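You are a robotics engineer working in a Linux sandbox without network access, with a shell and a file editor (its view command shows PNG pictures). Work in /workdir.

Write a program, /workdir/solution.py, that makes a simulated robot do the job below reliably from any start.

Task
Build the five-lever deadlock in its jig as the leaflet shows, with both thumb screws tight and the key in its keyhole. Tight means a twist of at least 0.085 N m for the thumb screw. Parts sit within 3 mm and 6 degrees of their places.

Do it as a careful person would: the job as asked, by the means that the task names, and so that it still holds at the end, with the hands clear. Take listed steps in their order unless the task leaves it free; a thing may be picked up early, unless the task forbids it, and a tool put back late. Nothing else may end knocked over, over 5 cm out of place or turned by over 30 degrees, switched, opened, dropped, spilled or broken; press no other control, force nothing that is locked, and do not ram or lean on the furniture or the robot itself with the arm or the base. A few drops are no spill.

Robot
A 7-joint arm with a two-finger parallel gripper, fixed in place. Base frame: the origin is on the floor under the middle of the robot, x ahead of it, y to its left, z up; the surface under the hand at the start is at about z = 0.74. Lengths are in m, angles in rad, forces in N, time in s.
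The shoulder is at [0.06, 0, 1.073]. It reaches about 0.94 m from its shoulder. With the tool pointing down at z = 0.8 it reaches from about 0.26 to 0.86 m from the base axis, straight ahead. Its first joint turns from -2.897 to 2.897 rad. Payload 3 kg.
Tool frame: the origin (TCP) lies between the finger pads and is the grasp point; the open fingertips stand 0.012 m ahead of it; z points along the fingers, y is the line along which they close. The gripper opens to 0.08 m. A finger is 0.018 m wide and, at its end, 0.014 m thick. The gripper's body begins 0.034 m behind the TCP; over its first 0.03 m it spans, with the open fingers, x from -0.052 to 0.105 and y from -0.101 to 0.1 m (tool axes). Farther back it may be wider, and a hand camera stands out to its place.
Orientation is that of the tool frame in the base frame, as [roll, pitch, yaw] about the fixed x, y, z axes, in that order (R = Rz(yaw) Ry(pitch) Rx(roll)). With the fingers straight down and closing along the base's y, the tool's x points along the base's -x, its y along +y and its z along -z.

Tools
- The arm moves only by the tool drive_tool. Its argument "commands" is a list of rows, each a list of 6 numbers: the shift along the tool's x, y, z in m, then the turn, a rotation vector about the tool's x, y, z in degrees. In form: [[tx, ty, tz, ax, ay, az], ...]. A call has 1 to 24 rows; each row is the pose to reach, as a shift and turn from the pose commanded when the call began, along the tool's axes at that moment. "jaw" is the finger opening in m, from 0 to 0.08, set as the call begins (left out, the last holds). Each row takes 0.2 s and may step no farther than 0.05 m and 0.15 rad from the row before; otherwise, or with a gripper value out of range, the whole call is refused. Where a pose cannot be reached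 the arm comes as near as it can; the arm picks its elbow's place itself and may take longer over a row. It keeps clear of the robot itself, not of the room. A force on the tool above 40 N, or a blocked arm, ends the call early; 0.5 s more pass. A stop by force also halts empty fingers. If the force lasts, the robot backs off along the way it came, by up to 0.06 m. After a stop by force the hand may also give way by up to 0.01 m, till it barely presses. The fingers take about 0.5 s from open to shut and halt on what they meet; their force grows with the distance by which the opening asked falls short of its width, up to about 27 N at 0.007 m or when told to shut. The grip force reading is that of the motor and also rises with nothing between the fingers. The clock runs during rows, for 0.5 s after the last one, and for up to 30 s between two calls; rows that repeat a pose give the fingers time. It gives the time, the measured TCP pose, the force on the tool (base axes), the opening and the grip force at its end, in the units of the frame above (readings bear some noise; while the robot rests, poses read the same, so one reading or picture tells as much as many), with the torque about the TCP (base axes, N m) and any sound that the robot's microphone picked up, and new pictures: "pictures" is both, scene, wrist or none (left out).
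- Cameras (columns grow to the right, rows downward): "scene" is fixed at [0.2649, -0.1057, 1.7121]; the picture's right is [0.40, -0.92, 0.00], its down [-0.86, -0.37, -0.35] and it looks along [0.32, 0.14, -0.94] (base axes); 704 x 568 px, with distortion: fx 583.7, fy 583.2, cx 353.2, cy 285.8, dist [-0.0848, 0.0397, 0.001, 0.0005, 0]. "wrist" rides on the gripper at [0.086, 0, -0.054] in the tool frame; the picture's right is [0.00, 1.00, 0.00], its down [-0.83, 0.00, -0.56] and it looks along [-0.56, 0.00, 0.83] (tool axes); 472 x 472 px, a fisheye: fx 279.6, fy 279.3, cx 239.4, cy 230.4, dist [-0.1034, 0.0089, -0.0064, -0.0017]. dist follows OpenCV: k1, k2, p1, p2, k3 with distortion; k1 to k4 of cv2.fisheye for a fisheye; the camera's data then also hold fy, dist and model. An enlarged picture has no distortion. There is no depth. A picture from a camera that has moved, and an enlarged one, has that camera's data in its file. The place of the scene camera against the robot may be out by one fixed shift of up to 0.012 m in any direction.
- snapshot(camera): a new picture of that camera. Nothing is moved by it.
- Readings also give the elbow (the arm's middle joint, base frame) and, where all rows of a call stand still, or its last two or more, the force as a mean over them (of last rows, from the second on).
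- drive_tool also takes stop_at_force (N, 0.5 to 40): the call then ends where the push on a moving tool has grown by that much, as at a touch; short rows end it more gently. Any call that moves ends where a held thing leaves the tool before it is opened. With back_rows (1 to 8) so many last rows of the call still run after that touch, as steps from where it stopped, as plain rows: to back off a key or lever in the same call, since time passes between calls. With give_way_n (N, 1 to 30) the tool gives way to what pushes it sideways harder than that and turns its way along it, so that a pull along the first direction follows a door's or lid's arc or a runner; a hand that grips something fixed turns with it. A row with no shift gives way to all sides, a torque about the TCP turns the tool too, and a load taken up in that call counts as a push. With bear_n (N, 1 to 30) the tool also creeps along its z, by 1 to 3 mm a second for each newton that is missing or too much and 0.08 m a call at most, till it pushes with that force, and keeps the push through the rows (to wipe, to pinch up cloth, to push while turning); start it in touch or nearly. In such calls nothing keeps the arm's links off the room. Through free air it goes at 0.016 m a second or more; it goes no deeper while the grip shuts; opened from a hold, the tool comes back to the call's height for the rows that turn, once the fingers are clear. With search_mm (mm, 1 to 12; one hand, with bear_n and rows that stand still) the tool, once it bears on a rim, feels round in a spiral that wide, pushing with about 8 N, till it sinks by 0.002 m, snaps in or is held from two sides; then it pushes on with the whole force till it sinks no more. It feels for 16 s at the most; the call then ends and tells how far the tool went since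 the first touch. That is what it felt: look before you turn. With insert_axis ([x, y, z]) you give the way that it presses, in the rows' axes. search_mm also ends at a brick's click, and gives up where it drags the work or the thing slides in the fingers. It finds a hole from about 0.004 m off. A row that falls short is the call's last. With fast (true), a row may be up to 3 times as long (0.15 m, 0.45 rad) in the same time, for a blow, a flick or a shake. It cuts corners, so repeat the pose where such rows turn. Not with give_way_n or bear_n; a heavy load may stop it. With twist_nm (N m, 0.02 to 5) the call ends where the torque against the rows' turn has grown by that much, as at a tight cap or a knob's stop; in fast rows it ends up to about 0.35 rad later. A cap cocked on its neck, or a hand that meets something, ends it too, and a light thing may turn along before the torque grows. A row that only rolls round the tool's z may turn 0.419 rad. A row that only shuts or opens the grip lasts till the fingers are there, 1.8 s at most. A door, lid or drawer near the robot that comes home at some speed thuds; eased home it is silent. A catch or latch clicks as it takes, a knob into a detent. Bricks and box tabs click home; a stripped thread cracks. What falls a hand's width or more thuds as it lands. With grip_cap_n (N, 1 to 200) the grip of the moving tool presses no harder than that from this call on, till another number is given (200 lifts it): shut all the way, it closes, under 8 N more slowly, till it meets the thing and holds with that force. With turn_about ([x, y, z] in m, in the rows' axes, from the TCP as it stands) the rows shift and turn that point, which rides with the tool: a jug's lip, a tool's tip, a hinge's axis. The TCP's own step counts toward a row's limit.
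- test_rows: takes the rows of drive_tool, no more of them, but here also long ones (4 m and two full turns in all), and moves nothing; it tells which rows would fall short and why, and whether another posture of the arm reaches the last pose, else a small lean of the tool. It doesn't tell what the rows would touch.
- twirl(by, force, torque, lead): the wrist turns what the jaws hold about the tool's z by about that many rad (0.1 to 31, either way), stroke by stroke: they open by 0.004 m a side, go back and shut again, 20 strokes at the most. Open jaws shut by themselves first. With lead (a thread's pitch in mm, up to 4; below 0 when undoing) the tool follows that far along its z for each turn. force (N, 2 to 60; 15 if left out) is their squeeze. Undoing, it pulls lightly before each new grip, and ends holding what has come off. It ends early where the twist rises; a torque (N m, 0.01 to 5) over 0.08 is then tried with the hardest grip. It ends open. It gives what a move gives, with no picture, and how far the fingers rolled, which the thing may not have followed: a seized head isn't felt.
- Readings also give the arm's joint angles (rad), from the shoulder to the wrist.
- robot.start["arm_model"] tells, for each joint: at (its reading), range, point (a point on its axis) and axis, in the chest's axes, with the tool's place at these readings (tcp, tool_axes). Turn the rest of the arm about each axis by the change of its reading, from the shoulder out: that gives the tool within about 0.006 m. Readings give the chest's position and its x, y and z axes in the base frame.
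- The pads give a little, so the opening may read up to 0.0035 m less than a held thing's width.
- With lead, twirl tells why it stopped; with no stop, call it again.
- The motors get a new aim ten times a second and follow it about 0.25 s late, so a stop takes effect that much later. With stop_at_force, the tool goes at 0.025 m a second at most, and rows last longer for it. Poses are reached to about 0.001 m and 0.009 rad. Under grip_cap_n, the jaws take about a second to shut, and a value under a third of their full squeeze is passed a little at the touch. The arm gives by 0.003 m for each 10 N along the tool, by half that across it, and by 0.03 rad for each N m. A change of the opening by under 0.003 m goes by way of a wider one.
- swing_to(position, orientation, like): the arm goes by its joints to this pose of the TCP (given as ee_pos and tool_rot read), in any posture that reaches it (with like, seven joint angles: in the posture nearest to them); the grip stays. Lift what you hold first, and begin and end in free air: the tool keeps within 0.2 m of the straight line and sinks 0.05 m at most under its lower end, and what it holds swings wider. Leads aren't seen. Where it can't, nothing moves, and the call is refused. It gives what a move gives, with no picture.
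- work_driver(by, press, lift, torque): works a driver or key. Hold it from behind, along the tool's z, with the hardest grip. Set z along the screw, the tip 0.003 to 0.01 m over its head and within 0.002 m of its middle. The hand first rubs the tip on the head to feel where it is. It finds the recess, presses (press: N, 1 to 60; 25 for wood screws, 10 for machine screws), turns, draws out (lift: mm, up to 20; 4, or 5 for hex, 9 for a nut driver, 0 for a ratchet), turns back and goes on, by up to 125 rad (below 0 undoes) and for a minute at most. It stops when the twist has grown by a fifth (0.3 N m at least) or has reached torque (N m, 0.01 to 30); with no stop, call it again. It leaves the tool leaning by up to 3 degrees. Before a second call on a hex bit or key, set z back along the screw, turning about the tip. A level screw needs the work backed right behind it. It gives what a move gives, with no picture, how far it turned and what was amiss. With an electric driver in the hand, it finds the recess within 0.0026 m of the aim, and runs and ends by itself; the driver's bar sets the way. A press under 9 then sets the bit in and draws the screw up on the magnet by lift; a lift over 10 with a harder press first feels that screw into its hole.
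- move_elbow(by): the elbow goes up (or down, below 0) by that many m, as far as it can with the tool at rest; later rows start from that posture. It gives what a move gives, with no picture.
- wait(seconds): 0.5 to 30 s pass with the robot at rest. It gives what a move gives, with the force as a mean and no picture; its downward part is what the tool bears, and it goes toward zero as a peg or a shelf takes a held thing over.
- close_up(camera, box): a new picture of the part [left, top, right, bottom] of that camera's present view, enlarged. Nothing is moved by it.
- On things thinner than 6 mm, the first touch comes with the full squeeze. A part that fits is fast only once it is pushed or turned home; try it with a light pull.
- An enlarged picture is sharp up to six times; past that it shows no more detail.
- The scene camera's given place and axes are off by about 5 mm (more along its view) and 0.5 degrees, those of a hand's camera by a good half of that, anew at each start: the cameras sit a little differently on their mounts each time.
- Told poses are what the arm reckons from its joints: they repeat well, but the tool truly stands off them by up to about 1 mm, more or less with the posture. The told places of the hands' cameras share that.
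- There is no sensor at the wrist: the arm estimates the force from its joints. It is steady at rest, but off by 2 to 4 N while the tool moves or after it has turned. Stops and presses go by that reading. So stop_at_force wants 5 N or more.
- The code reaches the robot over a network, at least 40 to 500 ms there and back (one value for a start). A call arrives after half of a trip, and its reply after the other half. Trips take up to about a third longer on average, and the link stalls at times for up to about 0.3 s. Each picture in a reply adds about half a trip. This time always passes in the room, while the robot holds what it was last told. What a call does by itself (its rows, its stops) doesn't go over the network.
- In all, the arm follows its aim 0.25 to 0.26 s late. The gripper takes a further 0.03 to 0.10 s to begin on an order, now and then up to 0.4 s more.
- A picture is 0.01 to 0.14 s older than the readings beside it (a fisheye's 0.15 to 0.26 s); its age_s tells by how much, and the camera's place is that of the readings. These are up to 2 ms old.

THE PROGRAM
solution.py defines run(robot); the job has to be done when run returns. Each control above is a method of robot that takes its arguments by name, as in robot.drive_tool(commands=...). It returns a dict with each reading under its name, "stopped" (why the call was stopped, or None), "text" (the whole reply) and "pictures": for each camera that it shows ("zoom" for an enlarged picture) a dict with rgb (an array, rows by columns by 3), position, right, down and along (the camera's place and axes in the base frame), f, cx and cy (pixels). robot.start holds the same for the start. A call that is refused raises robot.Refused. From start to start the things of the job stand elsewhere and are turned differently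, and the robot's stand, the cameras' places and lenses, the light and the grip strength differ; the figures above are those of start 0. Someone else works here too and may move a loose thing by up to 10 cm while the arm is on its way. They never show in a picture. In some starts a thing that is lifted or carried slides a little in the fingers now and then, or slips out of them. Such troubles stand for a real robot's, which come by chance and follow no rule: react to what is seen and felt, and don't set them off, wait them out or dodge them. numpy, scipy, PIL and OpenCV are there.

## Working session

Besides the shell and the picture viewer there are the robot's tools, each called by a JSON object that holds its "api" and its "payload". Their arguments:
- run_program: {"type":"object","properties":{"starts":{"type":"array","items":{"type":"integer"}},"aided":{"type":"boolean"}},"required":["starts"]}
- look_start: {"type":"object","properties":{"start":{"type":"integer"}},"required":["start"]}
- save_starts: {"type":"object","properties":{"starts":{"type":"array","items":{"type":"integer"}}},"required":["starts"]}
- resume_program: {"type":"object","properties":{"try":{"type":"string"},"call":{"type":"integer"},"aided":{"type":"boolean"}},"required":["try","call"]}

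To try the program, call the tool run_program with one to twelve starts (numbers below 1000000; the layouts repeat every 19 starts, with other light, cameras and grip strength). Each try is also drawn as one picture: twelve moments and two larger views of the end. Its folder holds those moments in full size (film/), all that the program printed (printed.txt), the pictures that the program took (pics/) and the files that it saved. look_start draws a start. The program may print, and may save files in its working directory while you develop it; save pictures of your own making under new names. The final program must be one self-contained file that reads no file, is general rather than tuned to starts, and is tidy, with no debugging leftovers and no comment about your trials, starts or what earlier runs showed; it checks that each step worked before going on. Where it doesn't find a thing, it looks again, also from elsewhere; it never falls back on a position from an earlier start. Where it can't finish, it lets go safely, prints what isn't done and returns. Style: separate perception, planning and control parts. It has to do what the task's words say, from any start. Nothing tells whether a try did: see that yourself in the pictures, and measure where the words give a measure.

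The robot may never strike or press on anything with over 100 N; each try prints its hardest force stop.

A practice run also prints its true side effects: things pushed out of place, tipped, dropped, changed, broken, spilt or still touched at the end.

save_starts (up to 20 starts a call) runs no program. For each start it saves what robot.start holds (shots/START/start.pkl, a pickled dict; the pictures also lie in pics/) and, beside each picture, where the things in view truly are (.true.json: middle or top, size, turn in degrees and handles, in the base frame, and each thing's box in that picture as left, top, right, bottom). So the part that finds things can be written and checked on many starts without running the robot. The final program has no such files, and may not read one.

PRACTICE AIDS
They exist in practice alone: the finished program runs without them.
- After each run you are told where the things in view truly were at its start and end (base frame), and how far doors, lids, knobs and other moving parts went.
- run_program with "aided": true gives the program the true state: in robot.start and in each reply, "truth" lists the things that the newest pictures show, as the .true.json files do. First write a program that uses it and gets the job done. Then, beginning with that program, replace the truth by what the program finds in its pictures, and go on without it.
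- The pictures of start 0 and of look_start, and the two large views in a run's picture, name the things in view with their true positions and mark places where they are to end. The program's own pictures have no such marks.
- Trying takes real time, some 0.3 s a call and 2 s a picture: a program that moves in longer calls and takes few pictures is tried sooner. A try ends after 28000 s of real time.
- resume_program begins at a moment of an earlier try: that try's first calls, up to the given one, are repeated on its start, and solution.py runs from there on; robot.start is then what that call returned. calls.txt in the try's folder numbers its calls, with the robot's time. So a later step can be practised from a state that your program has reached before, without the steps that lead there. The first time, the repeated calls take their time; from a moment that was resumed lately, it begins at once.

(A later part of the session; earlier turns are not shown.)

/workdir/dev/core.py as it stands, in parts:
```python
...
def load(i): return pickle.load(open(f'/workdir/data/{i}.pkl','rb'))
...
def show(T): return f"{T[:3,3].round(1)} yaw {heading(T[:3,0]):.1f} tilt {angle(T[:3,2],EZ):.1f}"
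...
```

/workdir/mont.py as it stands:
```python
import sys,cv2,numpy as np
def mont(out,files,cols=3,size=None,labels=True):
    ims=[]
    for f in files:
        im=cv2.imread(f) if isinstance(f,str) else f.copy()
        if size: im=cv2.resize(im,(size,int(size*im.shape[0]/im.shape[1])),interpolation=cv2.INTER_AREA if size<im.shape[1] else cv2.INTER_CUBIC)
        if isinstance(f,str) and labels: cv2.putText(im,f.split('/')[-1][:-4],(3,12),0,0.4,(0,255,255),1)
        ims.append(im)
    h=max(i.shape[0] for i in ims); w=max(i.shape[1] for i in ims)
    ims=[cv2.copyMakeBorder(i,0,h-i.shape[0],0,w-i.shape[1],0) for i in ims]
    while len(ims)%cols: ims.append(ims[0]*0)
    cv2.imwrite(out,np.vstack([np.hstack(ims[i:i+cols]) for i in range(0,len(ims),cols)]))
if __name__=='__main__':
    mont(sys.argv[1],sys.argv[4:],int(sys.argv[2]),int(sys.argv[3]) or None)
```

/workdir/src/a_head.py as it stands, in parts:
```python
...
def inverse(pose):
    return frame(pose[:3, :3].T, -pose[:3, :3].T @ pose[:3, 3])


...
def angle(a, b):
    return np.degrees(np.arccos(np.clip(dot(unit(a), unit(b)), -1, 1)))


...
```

```bash
cd /workdir && ls dev; cat dev/core.py; cat dev/base0.py; cat dev/t.py; cat solution.py | tail -80
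```

```text
base0.py
cal.pkl
cal0.py
col.pkl
col.py
core.py
core1.py
dX0.npy
dX1.npy
fit1.py
fit2.py
fit3.py
fit4.py
gt.pkl
lay.py
meas.py
show.py
t.py
import os;os.environ['OMP_NUM_THREADS']=os.environ['OPENBLAS_NUM_THREADS']='1'
import glob,pickle,sys,time
for _f in sorted(glob.glob('/workdir/src/*.py')): exec(compile(open(_f).read(),_f,'exec'))
sys.path.insert(0,'/workdir')
from mont import mont
np.set_printoptions(precision=2,suppress=True,linewidth=200)
def overlay(v,things,k=1.0,txt='',others=(),gam=.75):
    im=cv2.resize((255*(np.clip(v.rgb[...,::-1],0,255)/255.)**gam).astype('u1'),None,fx=k,fy=k,interpolation=cv2.INTER_CUBIC if k>1 else cv2.INTER_AREA)
    for t in things:
        e=t.shape.edges_seen_from(apply(inverse(t.pose),v.eye),500)
        if not len(e): continue
        ok=v.shows(apply(t.pose,e.lifted),others)
        for p,o in zip(v.project(apply(t.pose,e.point)),ok):
            if abs(p).max()<5e3: cv2.circle(im,tuple(np.round(((p+.5)*k-.5)*16).astype(int).tolist()),11,(0,255,0) if o else (0,0,255),-1,cv2.LINE_AA,4)
    cv2.putText(im,txt,(3,14),0,.5,(0,255,255),1);return im
def load(i): return pickle.load(open(f'/workdir/data/{i}.pkl','rb'))
def mm(T): T=T.copy();T[:3,3]*=1e3;return T
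def show(T): return f"{T[:3,3].round(1)} yaw {heading(T[:3,0]):.1f} tilt {angle(T[:3,2],EZ):.1f}"
SH={'lock case':CASE,'bolt keep':KEEP,'dead bolt':BOLT,'cover plate':COVER,'thumb screw':SCREW,'spacer plate':SPACER,'lever key':KEY,**{c+' lever':s for c,s in LEVERS.items()}}
def views_of(i,D=None):
    D=D or load(i);J,dX=pickle.load(open('/workdir/dev/cal.pkl','rb'))[i];out={};bc=bench_colour(D['log'][2]['pic']['rgb'])
    for e in D['log']:
        if e['cam']=='wrist':
            T=camera_pose(e['pic'])@inverse(mm(D['X']))
            out.setdefault(e['name'],[]).append(View(e['pic'],dX,bc,hand=[Thing(fingers(round(e['gap']*1e3)),T),Thing(PALM,T)]))
    return D,J,out
def undist(p):
    K=np.array([[p['f'],0,p['cx']],[0,p['fy'],p['cy']],[0,0,1]]);K2=K.copy();K2[1,1]=p['f'];q=dict(p);q['rgb']=cv2.undistort(p['rgb'],K,np.array(p['dist']),None,K2);return q
import numpy as np, cv2, pickle, time
from scipy.spatial.transform import Rotation as Rot
DOWN=np.diag([-1.,1,-1])
def pose(R,p):
    T=np.eye(4);T[:3,:3]=R;T[:3,3]=p;return T
def rz(a): return Rot.from_euler('z',a).as_matrix()
def ry(a): return Rot.from_euler('y',a).as_matrix()
def rx(a): return Rot.from_euler('x',a).as_matrix()
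def tool_of(r): return pose(Rot.from_euler('xyz',r['tool_rot']).as_matrix(),r['ee_pos'])
def cam_of(p): return pose(np.column_stack([p['right'],p['down'],p['along']]),p['position'])
class Arm:
    def __init__(s,robot):
        s.r=robot; s.last=robot.start; s.T=tool_of(s.last); s.cmd=s.T.copy(); s.log=[]
        p=robot.start['pictures'] if 'wrist' in robot.start.get('pictures',{}) and 'scene' in robot.start['pictures'] else robot.drive_tool(commands=[[0]*6],pictures='both')['pictures']
        s.w=p['wrist']; s.sc=p['scene']
        s.X=np.linalg.inv(s.T)@cam_of(s.w)
    def upd(s,r):
        s.last=r; s.T=tool_of(r); return r
    def go(s,T,step=0.045,ang=0.14,hold=1,verbose=True,**kw):
        D=np.linalg.inv(s.cmd)@T
        rv=Rot.from_matrix(D[:3,:3]).as_rotvec(); t=D[:3,3]
        n=int(max(1,np.ceil(np.linalg.norm(t)/step),np.ceil(np.linalg.norm(rv)/ang)))
        if n+hold>24:
            s.go(s.cmd@pose(Rot.from_rotvec(rv/2).as_matrix(),t/2),step,ang,0,False); return s.go(T,step,ang,hold,verbose,**kw)
        rows=[[*(t*i/n),*np.degrees(rv*i/n)] for i in list(range(1,n+1))+[n]*hold]
        r=s.upd(s.r.drive_tool(commands=[[float(v) for v in x] for x in rows],**kw))
        s.cmd=T.copy() if not r['stopped'] else s.T.copy()
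        if verbose: print('go t=%.1f'%r['time'],'p',r['ee_pos'],'err mm',np.round((s.T[:3,3]-T[:3,3])*1e3,2),'mrad',np.round(Rot.from_matrix(s.T[:3,:3]@T[:3,:3].T).as_rotvec()*1e3,1),'F',r['contact_force'],'gap',r['finger_gap'],r['grip_force'],'q',r['joint angles'],r['stopped'])
        return r
    def proj(s,P,cam='wrist'):
        C=s.T@s.X if cam=='wrist' else cam_of(s.sc); p=s.w if cam=='wrist' else s.sc
        Q=(np.atleast_2d(P)-C[:3,3])@C[:3,:3]
        K=np.array([[p['f'],0,p['cx']],[0,p['fy'],p['cy']],[0,0,1]])
        if cam=='wrist': return cv2.fisheye.projectPoints(Q[None],np.zeros(3),np.zeros(3),K,np.array(p['dist']))[0].reshape(-1,2)
        return cv2.projectPoints(Q,np.zeros(3),np.zeros(3),K,np.array(p['dist']))[0].reshape(-1,2)
    def zoom(s,P,rad,name,cam='wrist'):
        C=s.T@s.X if cam=='wrist' else cam_of(s.sc)
        P=np.array(P,float)
        uv=s.proj(np.array([P+a*rad*C[:3,k] for k in (0,1) for a in (-1,1)]),cam)
        return s.box([*uv.min(0),*uv.max(0)],name,cam)
    def box(s,b,name,cam='wrist'):
        b=[int(round(float(np.clip(v,0,471 if cam=='wrist' else (703,567)[i%2])))) for i,v in enumerate(b)]
        try: r=s.r.close_up(camera=cam,box=b)
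        except s.r.Refused as e:
            print('refused',name,b,e); return
        s.log.append(dict(name=name,cam=cam,box=b,pic=r['pictures']['zoom'],T=s.T.copy(),gap=s.last['finger_gap'],truth=r.get('truth'),q=s.last['joint angles']))
    def look(s,P,psi,dist,rad,name,pitch=0,off=34):
        R=rz(np.radians(psi))@DOWN@ry(np.radians(pitch))
        d=R@np.array([-np.sin(np.radians(off)),0,np.cos(np.radians(off))])
        s.go(pose(R,np.array(P)-d*dist-R@s.X[:3,3]))
        s.zoom(P,rad,name)
    def save(s,f='log.pkl'):
        pickle.dump(dict(log=s.log,X=s.X,w=s.w,sc=s.sc),open(f,'wb'))
from core import *
from types import SimpleNamespace as NS
G=pickle.load(open('gt.pkl','rb'));ims=[]
I=np.eye(4);R=lambda a:turn(EX,a)
for i in range(19):
    D,J,V=views_of(i);t=time.time()
    lf=find_leaflet(V['survey'],J)
    if i in(0,3,14): ims+=[overlay(View(D['log'][-1]['pic']),[lf],.5),overlay(V['fingers'][1],[lf],.6)]
    fix=[Thing(TRAYS,J),Thing(JIG,J)];known=[lf];out=[f'{show(inverse(J)@lf.pose)[:-9]}']
    for n in ['lock case','cover plate','red lever','green lever','blue lever','white lever','black lever','dead bolt','spacer plate','bolt keep','thumb screw','thumb screw']:
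        sh=SH[n];ch=Chart(V['survey'],J@shift(0,0,-4),(340,280),known)
        att=[I,R(180),R(90)] if sh is SCREW else [I,R(35),R(-35)] if sh not in(CASE,KEEP,COVER) else [I]
        F=search(NS(shape=sh,round=sh is SCREW),ch,fix+known,att)
        def err(f): return min((np.linalg.norm(apply(f.pose,P)-apply(p,P),axis=1).max() for m,p in G[i] if m==n for P in [sh.corners*[0,0,1] if sh is SCREW else sh.corners]))
        if not F: out.append(n[:3]+' NONE');continue
        wrong=max([f.quality for f in F if err(f)>12],default=0)
        out.append(f"{n[:3]} {F[0].quality:.2f}/{wrong:.2f}"+(f" E{err(F[0]):.0f}" if err(F[0])>5 else ''));known.append(F[0])
    print(i,*out,f'{time.time()-t:.0f}s',sep='|')
mont('../pics/a.png',ims,6)
DOWN=np.diag([-1.,1,-1])
def pose(R,p):
    T=np.eye(4);T[:3,:3]=R;T[:3,3]=p;return T
def rz(a): return Rot.from_euler('z',a).as_matrix()
def ry(a): return Rot.from_euler('y',a).as_matrix()
def rx(a): return Rot.from_euler('x',a).as_matrix()
def tool_of(r): return pose(Rot.from_euler('xyz',r['tool_rot']).as_matrix(),r['ee_pos'])
def cam_of(p): return pose(np.column_stack([p['right'],p['down'],p['along']]),p['position'])
class Arm:
    def __init__(s,robot):
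        s.r=robot; s.last=robot.start; s.T=tool_of(s.last); s.cmd=s.T.copy(); s.log=[]
        p=robot.start['pictures'] if 'wrist' in robot.start.get('pictures',{}) and 'scene' in robot.start['pictures'] else robot.drive_tool(commands=[[0]*6],pictures='both')['pictures']
        s.w=p['wrist']; s.sc=p['scene']
        s.X=np.linalg.inv(s.T)@cam_of(s.w)
    def upd(s,r):
        s.last=r; s.T=tool_of(r); return r
    def go(s,T,step=0.045,ang=0.14,hold=1,verbose=True,**kw):
        D=np.linalg.inv(s.cmd)@T
        rv=Rot.from_matrix(D[:3,:3]).as_rotvec(); t=D[:3,3]
        n=int(max(1,np.ceil(np.linalg.norm(t)/step),np.ceil(np.linalg.norm(rv)/ang)))
        if n+hold>24:
            s.go(s.cmd@pose(Rot.from_rotvec(rv/2).as_matrix(),t/2),step,ang,0,False); return s.go(T,step,ang,hold,verbose,**kw)
        rows=[[*(t*i/n),*np.degrees(rv*i/n)] for i in list(range(1,n+1))+[n]*hold]
        r=s.upd(s.r.drive_tool(commands=[[float(v) for v in x] for x in rows],**kw))
        s.cmd=T.copy() if not r['stopped'] else s.T.copy()
        if verbose: print('go t=%.1f'%r['time'],'p',r['ee_pos'],'err mm',np.round((s.T[:3,3]-T[:3,3])*1e3,2),'mrad',np.round(Rot.from_matrix(s.T[:3,:3]@T[:3,:3].T).as_rotvec()*1e3,1),'F',r['contact_force'],'gap',r['finger_gap'],r['grip_force'],'q',r['joint angles'],r['stopped'])
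        return r
    def proj(s,P,cam='wrist'):
        C=s.T@s.X if cam=='wrist' else cam_of(s.sc); p=s.w if cam=='wrist' else s.sc
        Q=(np.atleast_2d(P)-C[:3,3])@C[:3,:3]
        K=np.array([[p['f'],0,p['cx']],[0,p['fy'],p['cy']],[0,0,1]])
        if cam=='wrist': return cv2.fisheye.projectPoints(Q[None],np.zeros(3),np.zeros(3),K,np.array(p['dist']))[0].reshape(-1,2)
        return cv2.projectPoints(Q,np.zeros(3),np.zeros(3),K,np.array(p['dist']))[0].reshape(-1,2)
    def zoom(s,P,rad,name,cam='wrist'):
        C=s.T@s.X if cam=='wrist' else cam_of(s.sc)
        P=np.array(P,float)
        uv=s.proj(np.array([P+a*rad*C[:3,k] for k in (0,1) for a in (-1,1)]),cam)
        return s.box([*uv.min(0),*uv.max(0)],name,cam)
    def box(s,b,name,cam='wrist'):
        b=[int(round(float(np.clip(v,0,471 if cam=='wrist' else (703,567)[i%2])))) for i,v in enumerate(b)]
        try: r=s.r.close_up(camera=cam,box=b)
        except s.r.Refused as e:
            print('refused',name,b,e); return
        s.log.append(dict(name=name,cam=cam,box=b,pic=r['pictures']['zoom'],T=s.T.copy(),gap=s.last['finger_gap'],truth=r.get('truth'),q=s.last['joint angles']))
    def look(s,P,psi,dist,rad,name,pitch=0,off=34):
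        R=rz(np.radians(psi))@DOWN@ry(np.radians(pitch))
        d=R@np.array([-np.sin(np.radians(off)),0,np.cos(np.radians(off))])
        s.go(pose(R,np.array(P)-d*dist-R@s.X[:3,3]))
        s.zoom(P,rad,name)
    def save(s,f='log.pkl'):
        pickle.dump(dict(log=s.log,X=s.X,w=s.w,sc=s.sc),open(f,'wb'))
def run(robot):
    a=Arm(robot); tr={}
    def note(ts):
        for t in ts or []: tr[(t['name'],tuple(np.round(t['centre'],2)) if t['name']=='thumb screw' else 0)]=t
    note(robot.start['truth'])
    k=tr['lever key',0]; yaw=k['yaw']
    J=pose(rz(np.radians(yaw)),[*k['centre'][:2],0.75])@pose(np.eye(3),[-.2408,-.131,0])
    W=lambda x,y,z=0:(J@[x/1e3,y/1e3,z/1e3,1])[:3]
    go=a.go; a.go=lambda T,step=0.045,ang=0.14,hold=2,verbose=False,**kw: go(T,step,ang,hold,False,**kw)
    T=a.T.copy();T[2,3]=1.1;a.go(T,jaw=0.02)
    p0=yaw+90
    a.go(pose(rz(np.radians(p0))@DOWN,W(0,-100,330)))
    a.zoom((a.T@[0,0,.002,1])[:3],.03,'fingers'); a.go(a.cmd,jaw=0.08,hold=3); a.zoom((a.T@[0,0,.002,1])[:3],.06,'fingers')
    a.box([60,40,420,400],'wide')
    for x in (-200,0,200):
        a.go(pose(rz(np.radians(p0))@DOWN,W(x*.8,0,330)))
        for y in (-190,0,190): a.zoom(W(x,y),0.125,'survey')
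    for psi,off in ((-70,20),(0,35),(70,20),(160,8)): a.look(W(15,0),p0+psi,0.25,0.1,'jig',0,off)
    a.go(pose(rz(np.radians(p0+45))@DOWN,W(0,-50,250)))
    for e in a.log: note(e['truth'])
    names=['lock case','bolt keep','dead bolt','cover plate','thumb screw','red lever','white lever','blue lever','black lever','green lever','spacer plate','lever key']
    for psi in (45,-45):
        for n in names:
            for key,t in list(tr.items()):
                if key[0]==n: a.look(t['centre'],p0+psi,0.21,max(t['size'])*.55+0.012,n,0,28)
    a.go(pose(rz(np.radians(p0))@DOWN,W(-200,-250,250)))
    a.zoom(W(40,290,130),0.24,'leaflet','scene')
    for e in a.log: note(e['truth'])
    pickle.dump(dict(log=a.log,X=a.X,w=a.w,sc=a.sc,J=J,truth=list(tr.values())),open('log.pkl','wb'))
```

View /workdir/start0/pics/000_scene.png

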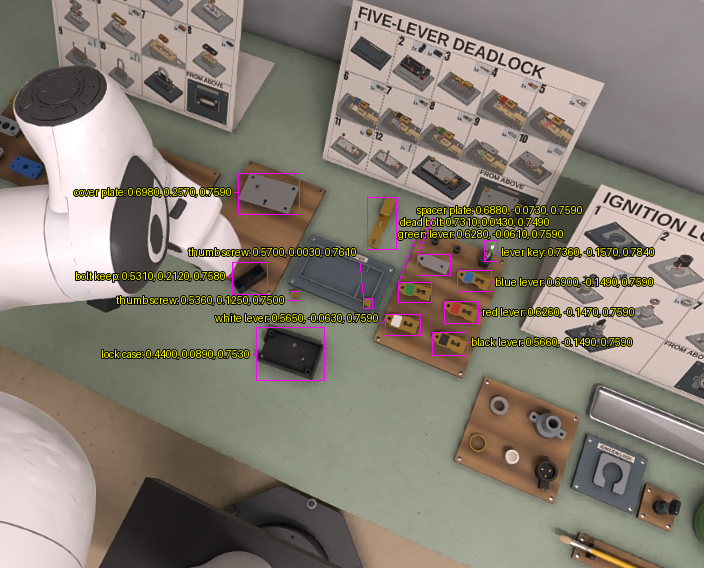

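```bash
cd /workdir && ls pics runs | head -100; cd dev; cat > q.py <<'E'
from core import *
G=pickle.load(open('gt.pkl','rb'));C=pickle.load(open('cal.pkl','rb'))
for i in range(19):
    J=C[i][0];print(i,'J',show(J))
    if i in (0,):
        for n,p in G[i]: print('   ',n,show(inverse(J)@p))
D=load(0)
print(D['X']);print({k:v for k,v in D['w'].items() if k!='rgb'});print(D['truth'][:3]);print({k:(v if k!='rgb' else v.shape) for k,v in D['log'][0]['pic'].items()})
s=pickle.load(open('../shots/0/start.pkl','rb'));print(s['arm_model'])
E
python q.py
```

```text
pics:
a.png
b.png
m0.png
m12.png
m18.png
m6.png

runs:
002_start0
003_start0
004_start0
005_start0
006_start3
007_start0
007_start1
007_start2
007_start3
007_start4
007_start5
007_start6
007_start7
007_start8
007_start9
008_start10
008_start11
008_start12
008_start13
008_start14
008_start15
008_start16
008_start17
008_start18
0 J [605.3  83.3 749.8] yaw -90.0 tilt 0.0
    lock case [  -6.3 -165.6   -9.9] yaw -175.0 tilt 0.3
    bolt keep [-128.6  -74.6   -1.9] yaw 151.4 tilt 0.2
    dead bolt [ 40.3 125.   -9.9] yaw 91.4 tilt 0.4
    red lever [209.4  18.2   8.6] yaw 1.2 tilt 0.3
    white lever [125.  -44.3   8.6] yaw 3.8 tilt 0.3
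    blue lever [210.9  82.2   8.6] yaw -0.0 tilt 0.1
    black lever [211.1 -41.7   8.6] yaw -0.1 tilt 0.1
    green lever [123.8  17.3   8.4] yaw 7.9 tilt 0.0
    spacer plate [135.   82.2   8.4] yaw 0.0 tilt 0.5
    cover plate [-174.4   92.4    8.4] yaw 5.3 tilt 0.1
    lever key [239.8 130.4  -1.7] yaw 0.0 tilt 0.3
    thumb screw [-42.7 -69.7  -9.4] yaw 37.0 tilt 0.8
    thumb screw [ 79.7 -35.6   0.1] yaw 144.7 tilt 0.7
1 J [334.2 593.2 749.4] yaw -45.0 tilt 0.0
2 J [406.  593.2 750.8] yaw -45.0 tilt 0.0
3 J [605.  -17.5 750.1] yaw -90.1 tilt 0.0
4 J [333.9 593.5 749.6] yaw -45.0 tilt 0.0
5 J [606.2 134.  749.9] yaw -90.0 tilt 0.0
6 J [556.9 183.9 750. ] yaw -89.7 tilt 0.0
7 J [606.5 -17.7 750.1] yaw -90.2 tilt 0.0
8 J [371.5 628.1 750.2] yaw -45.0 tilt 0.0
9 J [439.3 488.3 750.2] yaw -44.9 tilt 0.0
10 J [605.3  34.1 750.7] yaw -90.0 tilt 0.0
11 J [439.9 559.5 750.1] yaw -44.9 tilt 0.0
12 J [ 487.2 -371.6  750.1] yaw -134.9 tilt 0.0
13 J [606.8 133.7 749.6] yaw -89.9 tilt 0.0
14 J [510.4 488.2 749.7] yaw -44.9 tilt 0.0
15 J [440.8 488.6 749.9] yaw -45.2 tilt 0.0
16 J [406.2 523.5 750.5] yaw -44.9 tilt 0.0
17 J [474.4 521.9 750. ] yaw -45.0 tilt 0.0
18 J [605.6 -18.3 750.4] yaw -89.9 tilt 0.0
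[[-0.   -0.83 -0.56  0.09]
 [ 1.   -0.   -0.    0.  ]
 [-0.   -0.56  0.83 -0.05]
 [ 0.    0.    0.    1.  ]]
{'position': array([0.35, 0.21, 1.14]), 'right': array([0., 1., 0.]), 'down': array([ 0.83, -0.  ,  0.56]), 'along': array([ 0.56, -0.  , -0.83]), 'f': 279.6, 'cx': 239.4, 'cy': 230.4, 'fy': 279.3, 'dist': array([-0.1 ,  0.01, -0.01, -0.  ]), 'model': 'fisheye', 'age_s': 0.194}
[{'name': 'lock case', 'centre': [0.44, 0.089, 0.753], 'size': [0.1, 0.06, 0.026], 'yaw': 95.0, 'tilt': 0, 'foot_top_z': [0.74, 0.766]}, {'name': 'bolt keep', 'centre': [0.531, 0.212, 0.758], 'size': [0.022, 0.06, 0.021], 'yaw': 61.0, 'tilt': 0, 'foot_top_z': [0.748, 0.769]}, {'name': 'dead bolt', 'centre': [0.731, 0.043, 0.749], 'size': [0.1, 0.02, 0.018], 'yaw': 2.0, 'tilt': 0, 'foot_top_z': [0.74, 0.758]}]
{'position': array([0.42, 0.08, 1.13]), 'right': array([0., 1., 0.]), 'down': array([ 0.83, -0.  ,  0.56]), 'along': array([ 0.56, -0.  , -0.83]), 'f': 657.5, 'cx': 243.8, 'cy': -53.8, 'age_s': 0.225, 'rgb': (472, 472, 3)}
{'at': [0.4941, -0.36181, 0.01745, 2.41274, 0.00681, 1.09066, 0.50737], 'range': [[-2.86234, 2.86234], [-1.72788, 1.72788], [-2.86234, 2.86234], [0.10472, 3.03687], [-2.86234, 2.86234], [-0.57596, 3.12414], [-3.64774, 2.07694]], 'point': [[0.06, 0.0, 0.0], [0.06, 0.0, 0.0], [-0.0385, -0.053, 0.2955], [0.0288, -0.0152, 0.3247], [0.3595, 0.1692, 0.2205], [0.3595, 0.1692, 0.2205], [0.4364, 0.212, 0.1135]], 'axis': [[0.0, 0.0, 1.0], [-0.4742, 0.8804, 0.0], [-0.3116, -0.1678, 0.9353], [-0.4884, 0.8726, -0.0062], [0.7753, 0.4307, -0.4619], [-0.4857, 0.8741, -0.0001], [0.0001, -0.0001, -1.0]], 'slides': [False, False, False, False, False, False, False], 'tcp': [0.4364, 0.2119, 0.0135], 'tool_axes': [[-1.0, 0.0003, -0.0001], [0.0003, 1.0, -0.0001], [0.0001, -0.0001, -1.0]]}
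```

```bash
cd /workdir/dev; cat > q.py <<'E'
from core import *
G=pickle.load(open('gt.pkl','rb'));C=pickle.load(open('cal.pkl','rb'))
for i in (0,8,12):
    D=load(i);Q=np.array([e['q'] for e in D['log']]);print(i,'q3',Q[3::3,2],'\n   q5',Q[3::3,4])
for i in range(19):
    J=C[i][0]
    for n,p in G[i]:
        L=inverse(J)@p
        if angle(L[:3,2],EZ)>4: print(i,n,show(L),'x.z %.0f y.z %.0f'%tuple(np.degrees(np.arcsin(L[2,:2]))))
E
python q.py
```

```text
0 q3 [-0.04 -0.15 -0.29 -0.19  0.1   0.09  0.04 -0.02 -0.02  0.11  0.02 -0.13 -0.11  0.33] 
   q5 [ 0.01  0.    0.    0.05 -0.01 -0.07 -0.01  0.02  0.01 -0.04 -0.01  0.04  0.05  0.14]
8 q3 [0.22 0.21 0.16 0.04 0.74 0.33 0.48 0.47 0.47 0.33 0.13 0.13 0.12 0.55] 
   q5 [-0.17 -0.1  -0.06 -0.02 -0.47 -0.32 -0.42 -0.4  -0.41 -0.13 -0.1  -0.07 -0.08 -0.04]
12 q3 [0.97 0.85 0.68 0.68 1.44 1.84 0.78 0.75 0.78 0.66 0.53 0.69 0.66 0.95] 
   q5 [-0.22 -0.06 -0.07 -0.27 -0.76 -0.45 -0.64 -0.61 -0.6  -0.43 -0.46 -0.31 -0.41  0.59]
1 black lever [208.4 -50.7   5.8] yaw -0.1 tilt 37.6 x.z 0 y.z 38
1 spacer plate [133.7  66.5   3.9] yaw -0.9 tilt 25.9 x.z 0 y.z 26
2 lock case [-170.3 -104.9   -4.3] yaw -155.9 tilt 7.2 x.z -3 y.z -7
3 lock case [-161.   -92.    -2.9] yaw -35.3 tilt 8.0 x.z -5 y.z 7
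4 red lever [209.9  11.1   6.3] yaw -0.1 tilt 38.0 x.z 0 y.z 38
5 dead bolt [-270.   -91.4   -5.4] yaw -83.0 tilt 5.0 x.z -5 y.z 0
5 white lever [122.8 -49.7   6.5] yaw -0.0 tilt 41.5 x.z -0 y.z 41
5 green lever [133.8   9.4   4.8] yaw 0.1 tilt 32.9 x.z 0 y.z 33
6 dead bolt [-40.6 -84.6  -4.6] yaw -76.6 tilt 7.2 x.z -7 y.z 1
6 red lever [210.4  10.    5.7] yaw 0.1 tilt 38.0 x.z -0 y.z 38
6 white lever [126.5 -50.    7.1] yaw 0.1 tilt 45.1 x.z -0 y.z 45
7 lock case [-222.  -123.1   -5. ] yaw 69.0 tilt 5.1 x.z 5 y.z 2
7 dead bolt [ -91.2 -108.9   -4.6] yaw -43.1 tilt 6.6 x.z -7 y.z 1
7 green lever [126.1   8.8   4. ] yaw 6.7 tilt 31.6 x.z 4 y.z 31
8 dead bolt [-50.2 143.5  -4.5] yaw -137.7 tilt 6.2 x.z 4 y.z -5
8 thumb screw [28.5 23.   6.6] yaw 179.9 tilt 89.5 x.z -0 y.z 90
9 bolt keep [ 160.6 -103.3   -4.4] yaw -154.4 tilt 9.8 x.z -4 y.z -9
9 green lever [133.1  16.1   9.8] yaw -11.6 tilt 27.8 x.z -6 y.z 27
13 green lever [135.6  11.    6.1] yaw -0.1 tilt 38.3 x.z -0 y.z 38
14 lock case [-160.8  -91.9   -2.4] yaw -129.1 tilt 7.5 x.z -6 y.z -5
15 bolt keep [-235.3 -104.2   -4.9] yaw 128.4 tilt 11.0 x.z 9 y.z -6
16 dead bolt [ -63.6 -110.4   -5.6] yaw -21.5 tilt 5.3 x.z -5 y.z 0
16 thumb screw [-98.7 -27.1  18.5] yaw 32.9 tilt 179.6 x.z -0 y.z 0
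17 dead bolt [-59.6  54.3   0.2] yaw 7.6 tilt 32.6 x.z -7 y.z -32
```

```bash
cd /workdir; df -h . | tail -1; du -sh runs data; ls runs/007_start0 runs/007_start0/pics | head -20; head -5 runs/007_start0/calls.txt; cat runs/007_start0/pics/*5_*json | head -30; cat mont.py
```

```text
/dev/vda        252G  3.1G   79G   4% /
1.1G	runs
567M	data
runs/007_start0:
calls.txt
film
film.png
log.pkl
pics
printed.txt
solution.py

runs/007_start0/pics:
000_scene.json
000_scene.png
000_wrist.json
000_wrist.png
003_zoom.json
003_zoom.png
006_zoom.json
006_zoom.png
007_zoom.json
007_zoom.png
1 1.3 s drive_tool
2 3.3 s drive_tool
3 3.5 s close_up
4 5.7 s drive_tool
5 6.0 s close_up
{"position": [0.5179, 0.0847, 1.1346], "right": [0.0029, 1.0, 0.0004], "down": [0.8267, -0.0025, 0.5626], "along": [0.5626, -0.0013, -0.8267], "f": 598.7, "cx": 237.0, "cy": 484.1, "age_s": 0.21}{"position": [0.4615, 0.0688, 0.9547], "right": [0.0037, 1.0, 0.0016], "down": [0.8249, -0.0039, 0.5653], "along": [0.5653, -0.0007, -0.8249], "f": 545.0, "cx": 236.9, "cy": 229.0, "age_s": 0.221}{"position": [0.4961, -0.2179, 0.9443], "right": [-0.7067, 0.7075, 0.0003], "down": [0.5848, 0.5839, 0.5631], "along": [0.3981, 0.3981, -0.8264], "f": 1077.4, "cx": 239.7, "cy": 354.9, "age_s": 0.2}{"position": [0.3687, 0.1585, 0.9378], "right": [0.7087, 0.7055, 0.0024], "down": [0.5812, -0.5859, 0.5648], "along": [0.3999, -0.3989, -0.8252], "f": 682.7, "cx": 235.4, "cy": 313.3, "age_s": 0.22}{"position": [0.465, 0.1943, 0.935], "right": [0.7075, 0.7067, -0.0004], "down": [0.5849, -0.5853, 0.5616], "along": [0.3966, -0.3976, -0.8274], "f": 1760.8, "cx": 235.3, "cy": 426.4, "age_s": 0.194}import sys,cv2,numpy as np
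def mont(out,files,cols=3,size=None,labels=True):
    ims=[]
    for f in files:
        im=cv2.imread(f) if isinstance(f,str) else f.copy()
        if size: im=cv2.resize(im,(size,int(size*im.shape[0]/im.shape[1])),interpolation=cv2.INTER_AREA if size<im.shape[1] else cv2.INTER_CUBIC)
        if isinstance(f,str) and labels: cv2.putText(im,f.split('/')[-1][:-4],(3,12),0,0.4,(0,255,255),1)
        ims.append(im)
    h=max(i.shape[0] for i in ims); w=max(i.shape[1] for i in ims)
    ims=[cv2.copyMakeBorder(i,0,h-i.shape[0],0,w-i.shape[1],0) for i in ims]
    while len(ims)%cols: ims.append(ims[0]*0)
    cv2.imwrite(out,np.vstack([np.hstack(ims[i:i+cols]) for i in range(0,len(ims),cols)]))
if __name__=='__main__':
    mont(sys.argv[1],sys.argv[4:],int(sys.argv[2]),int(sys.argv[3]) or None)
```

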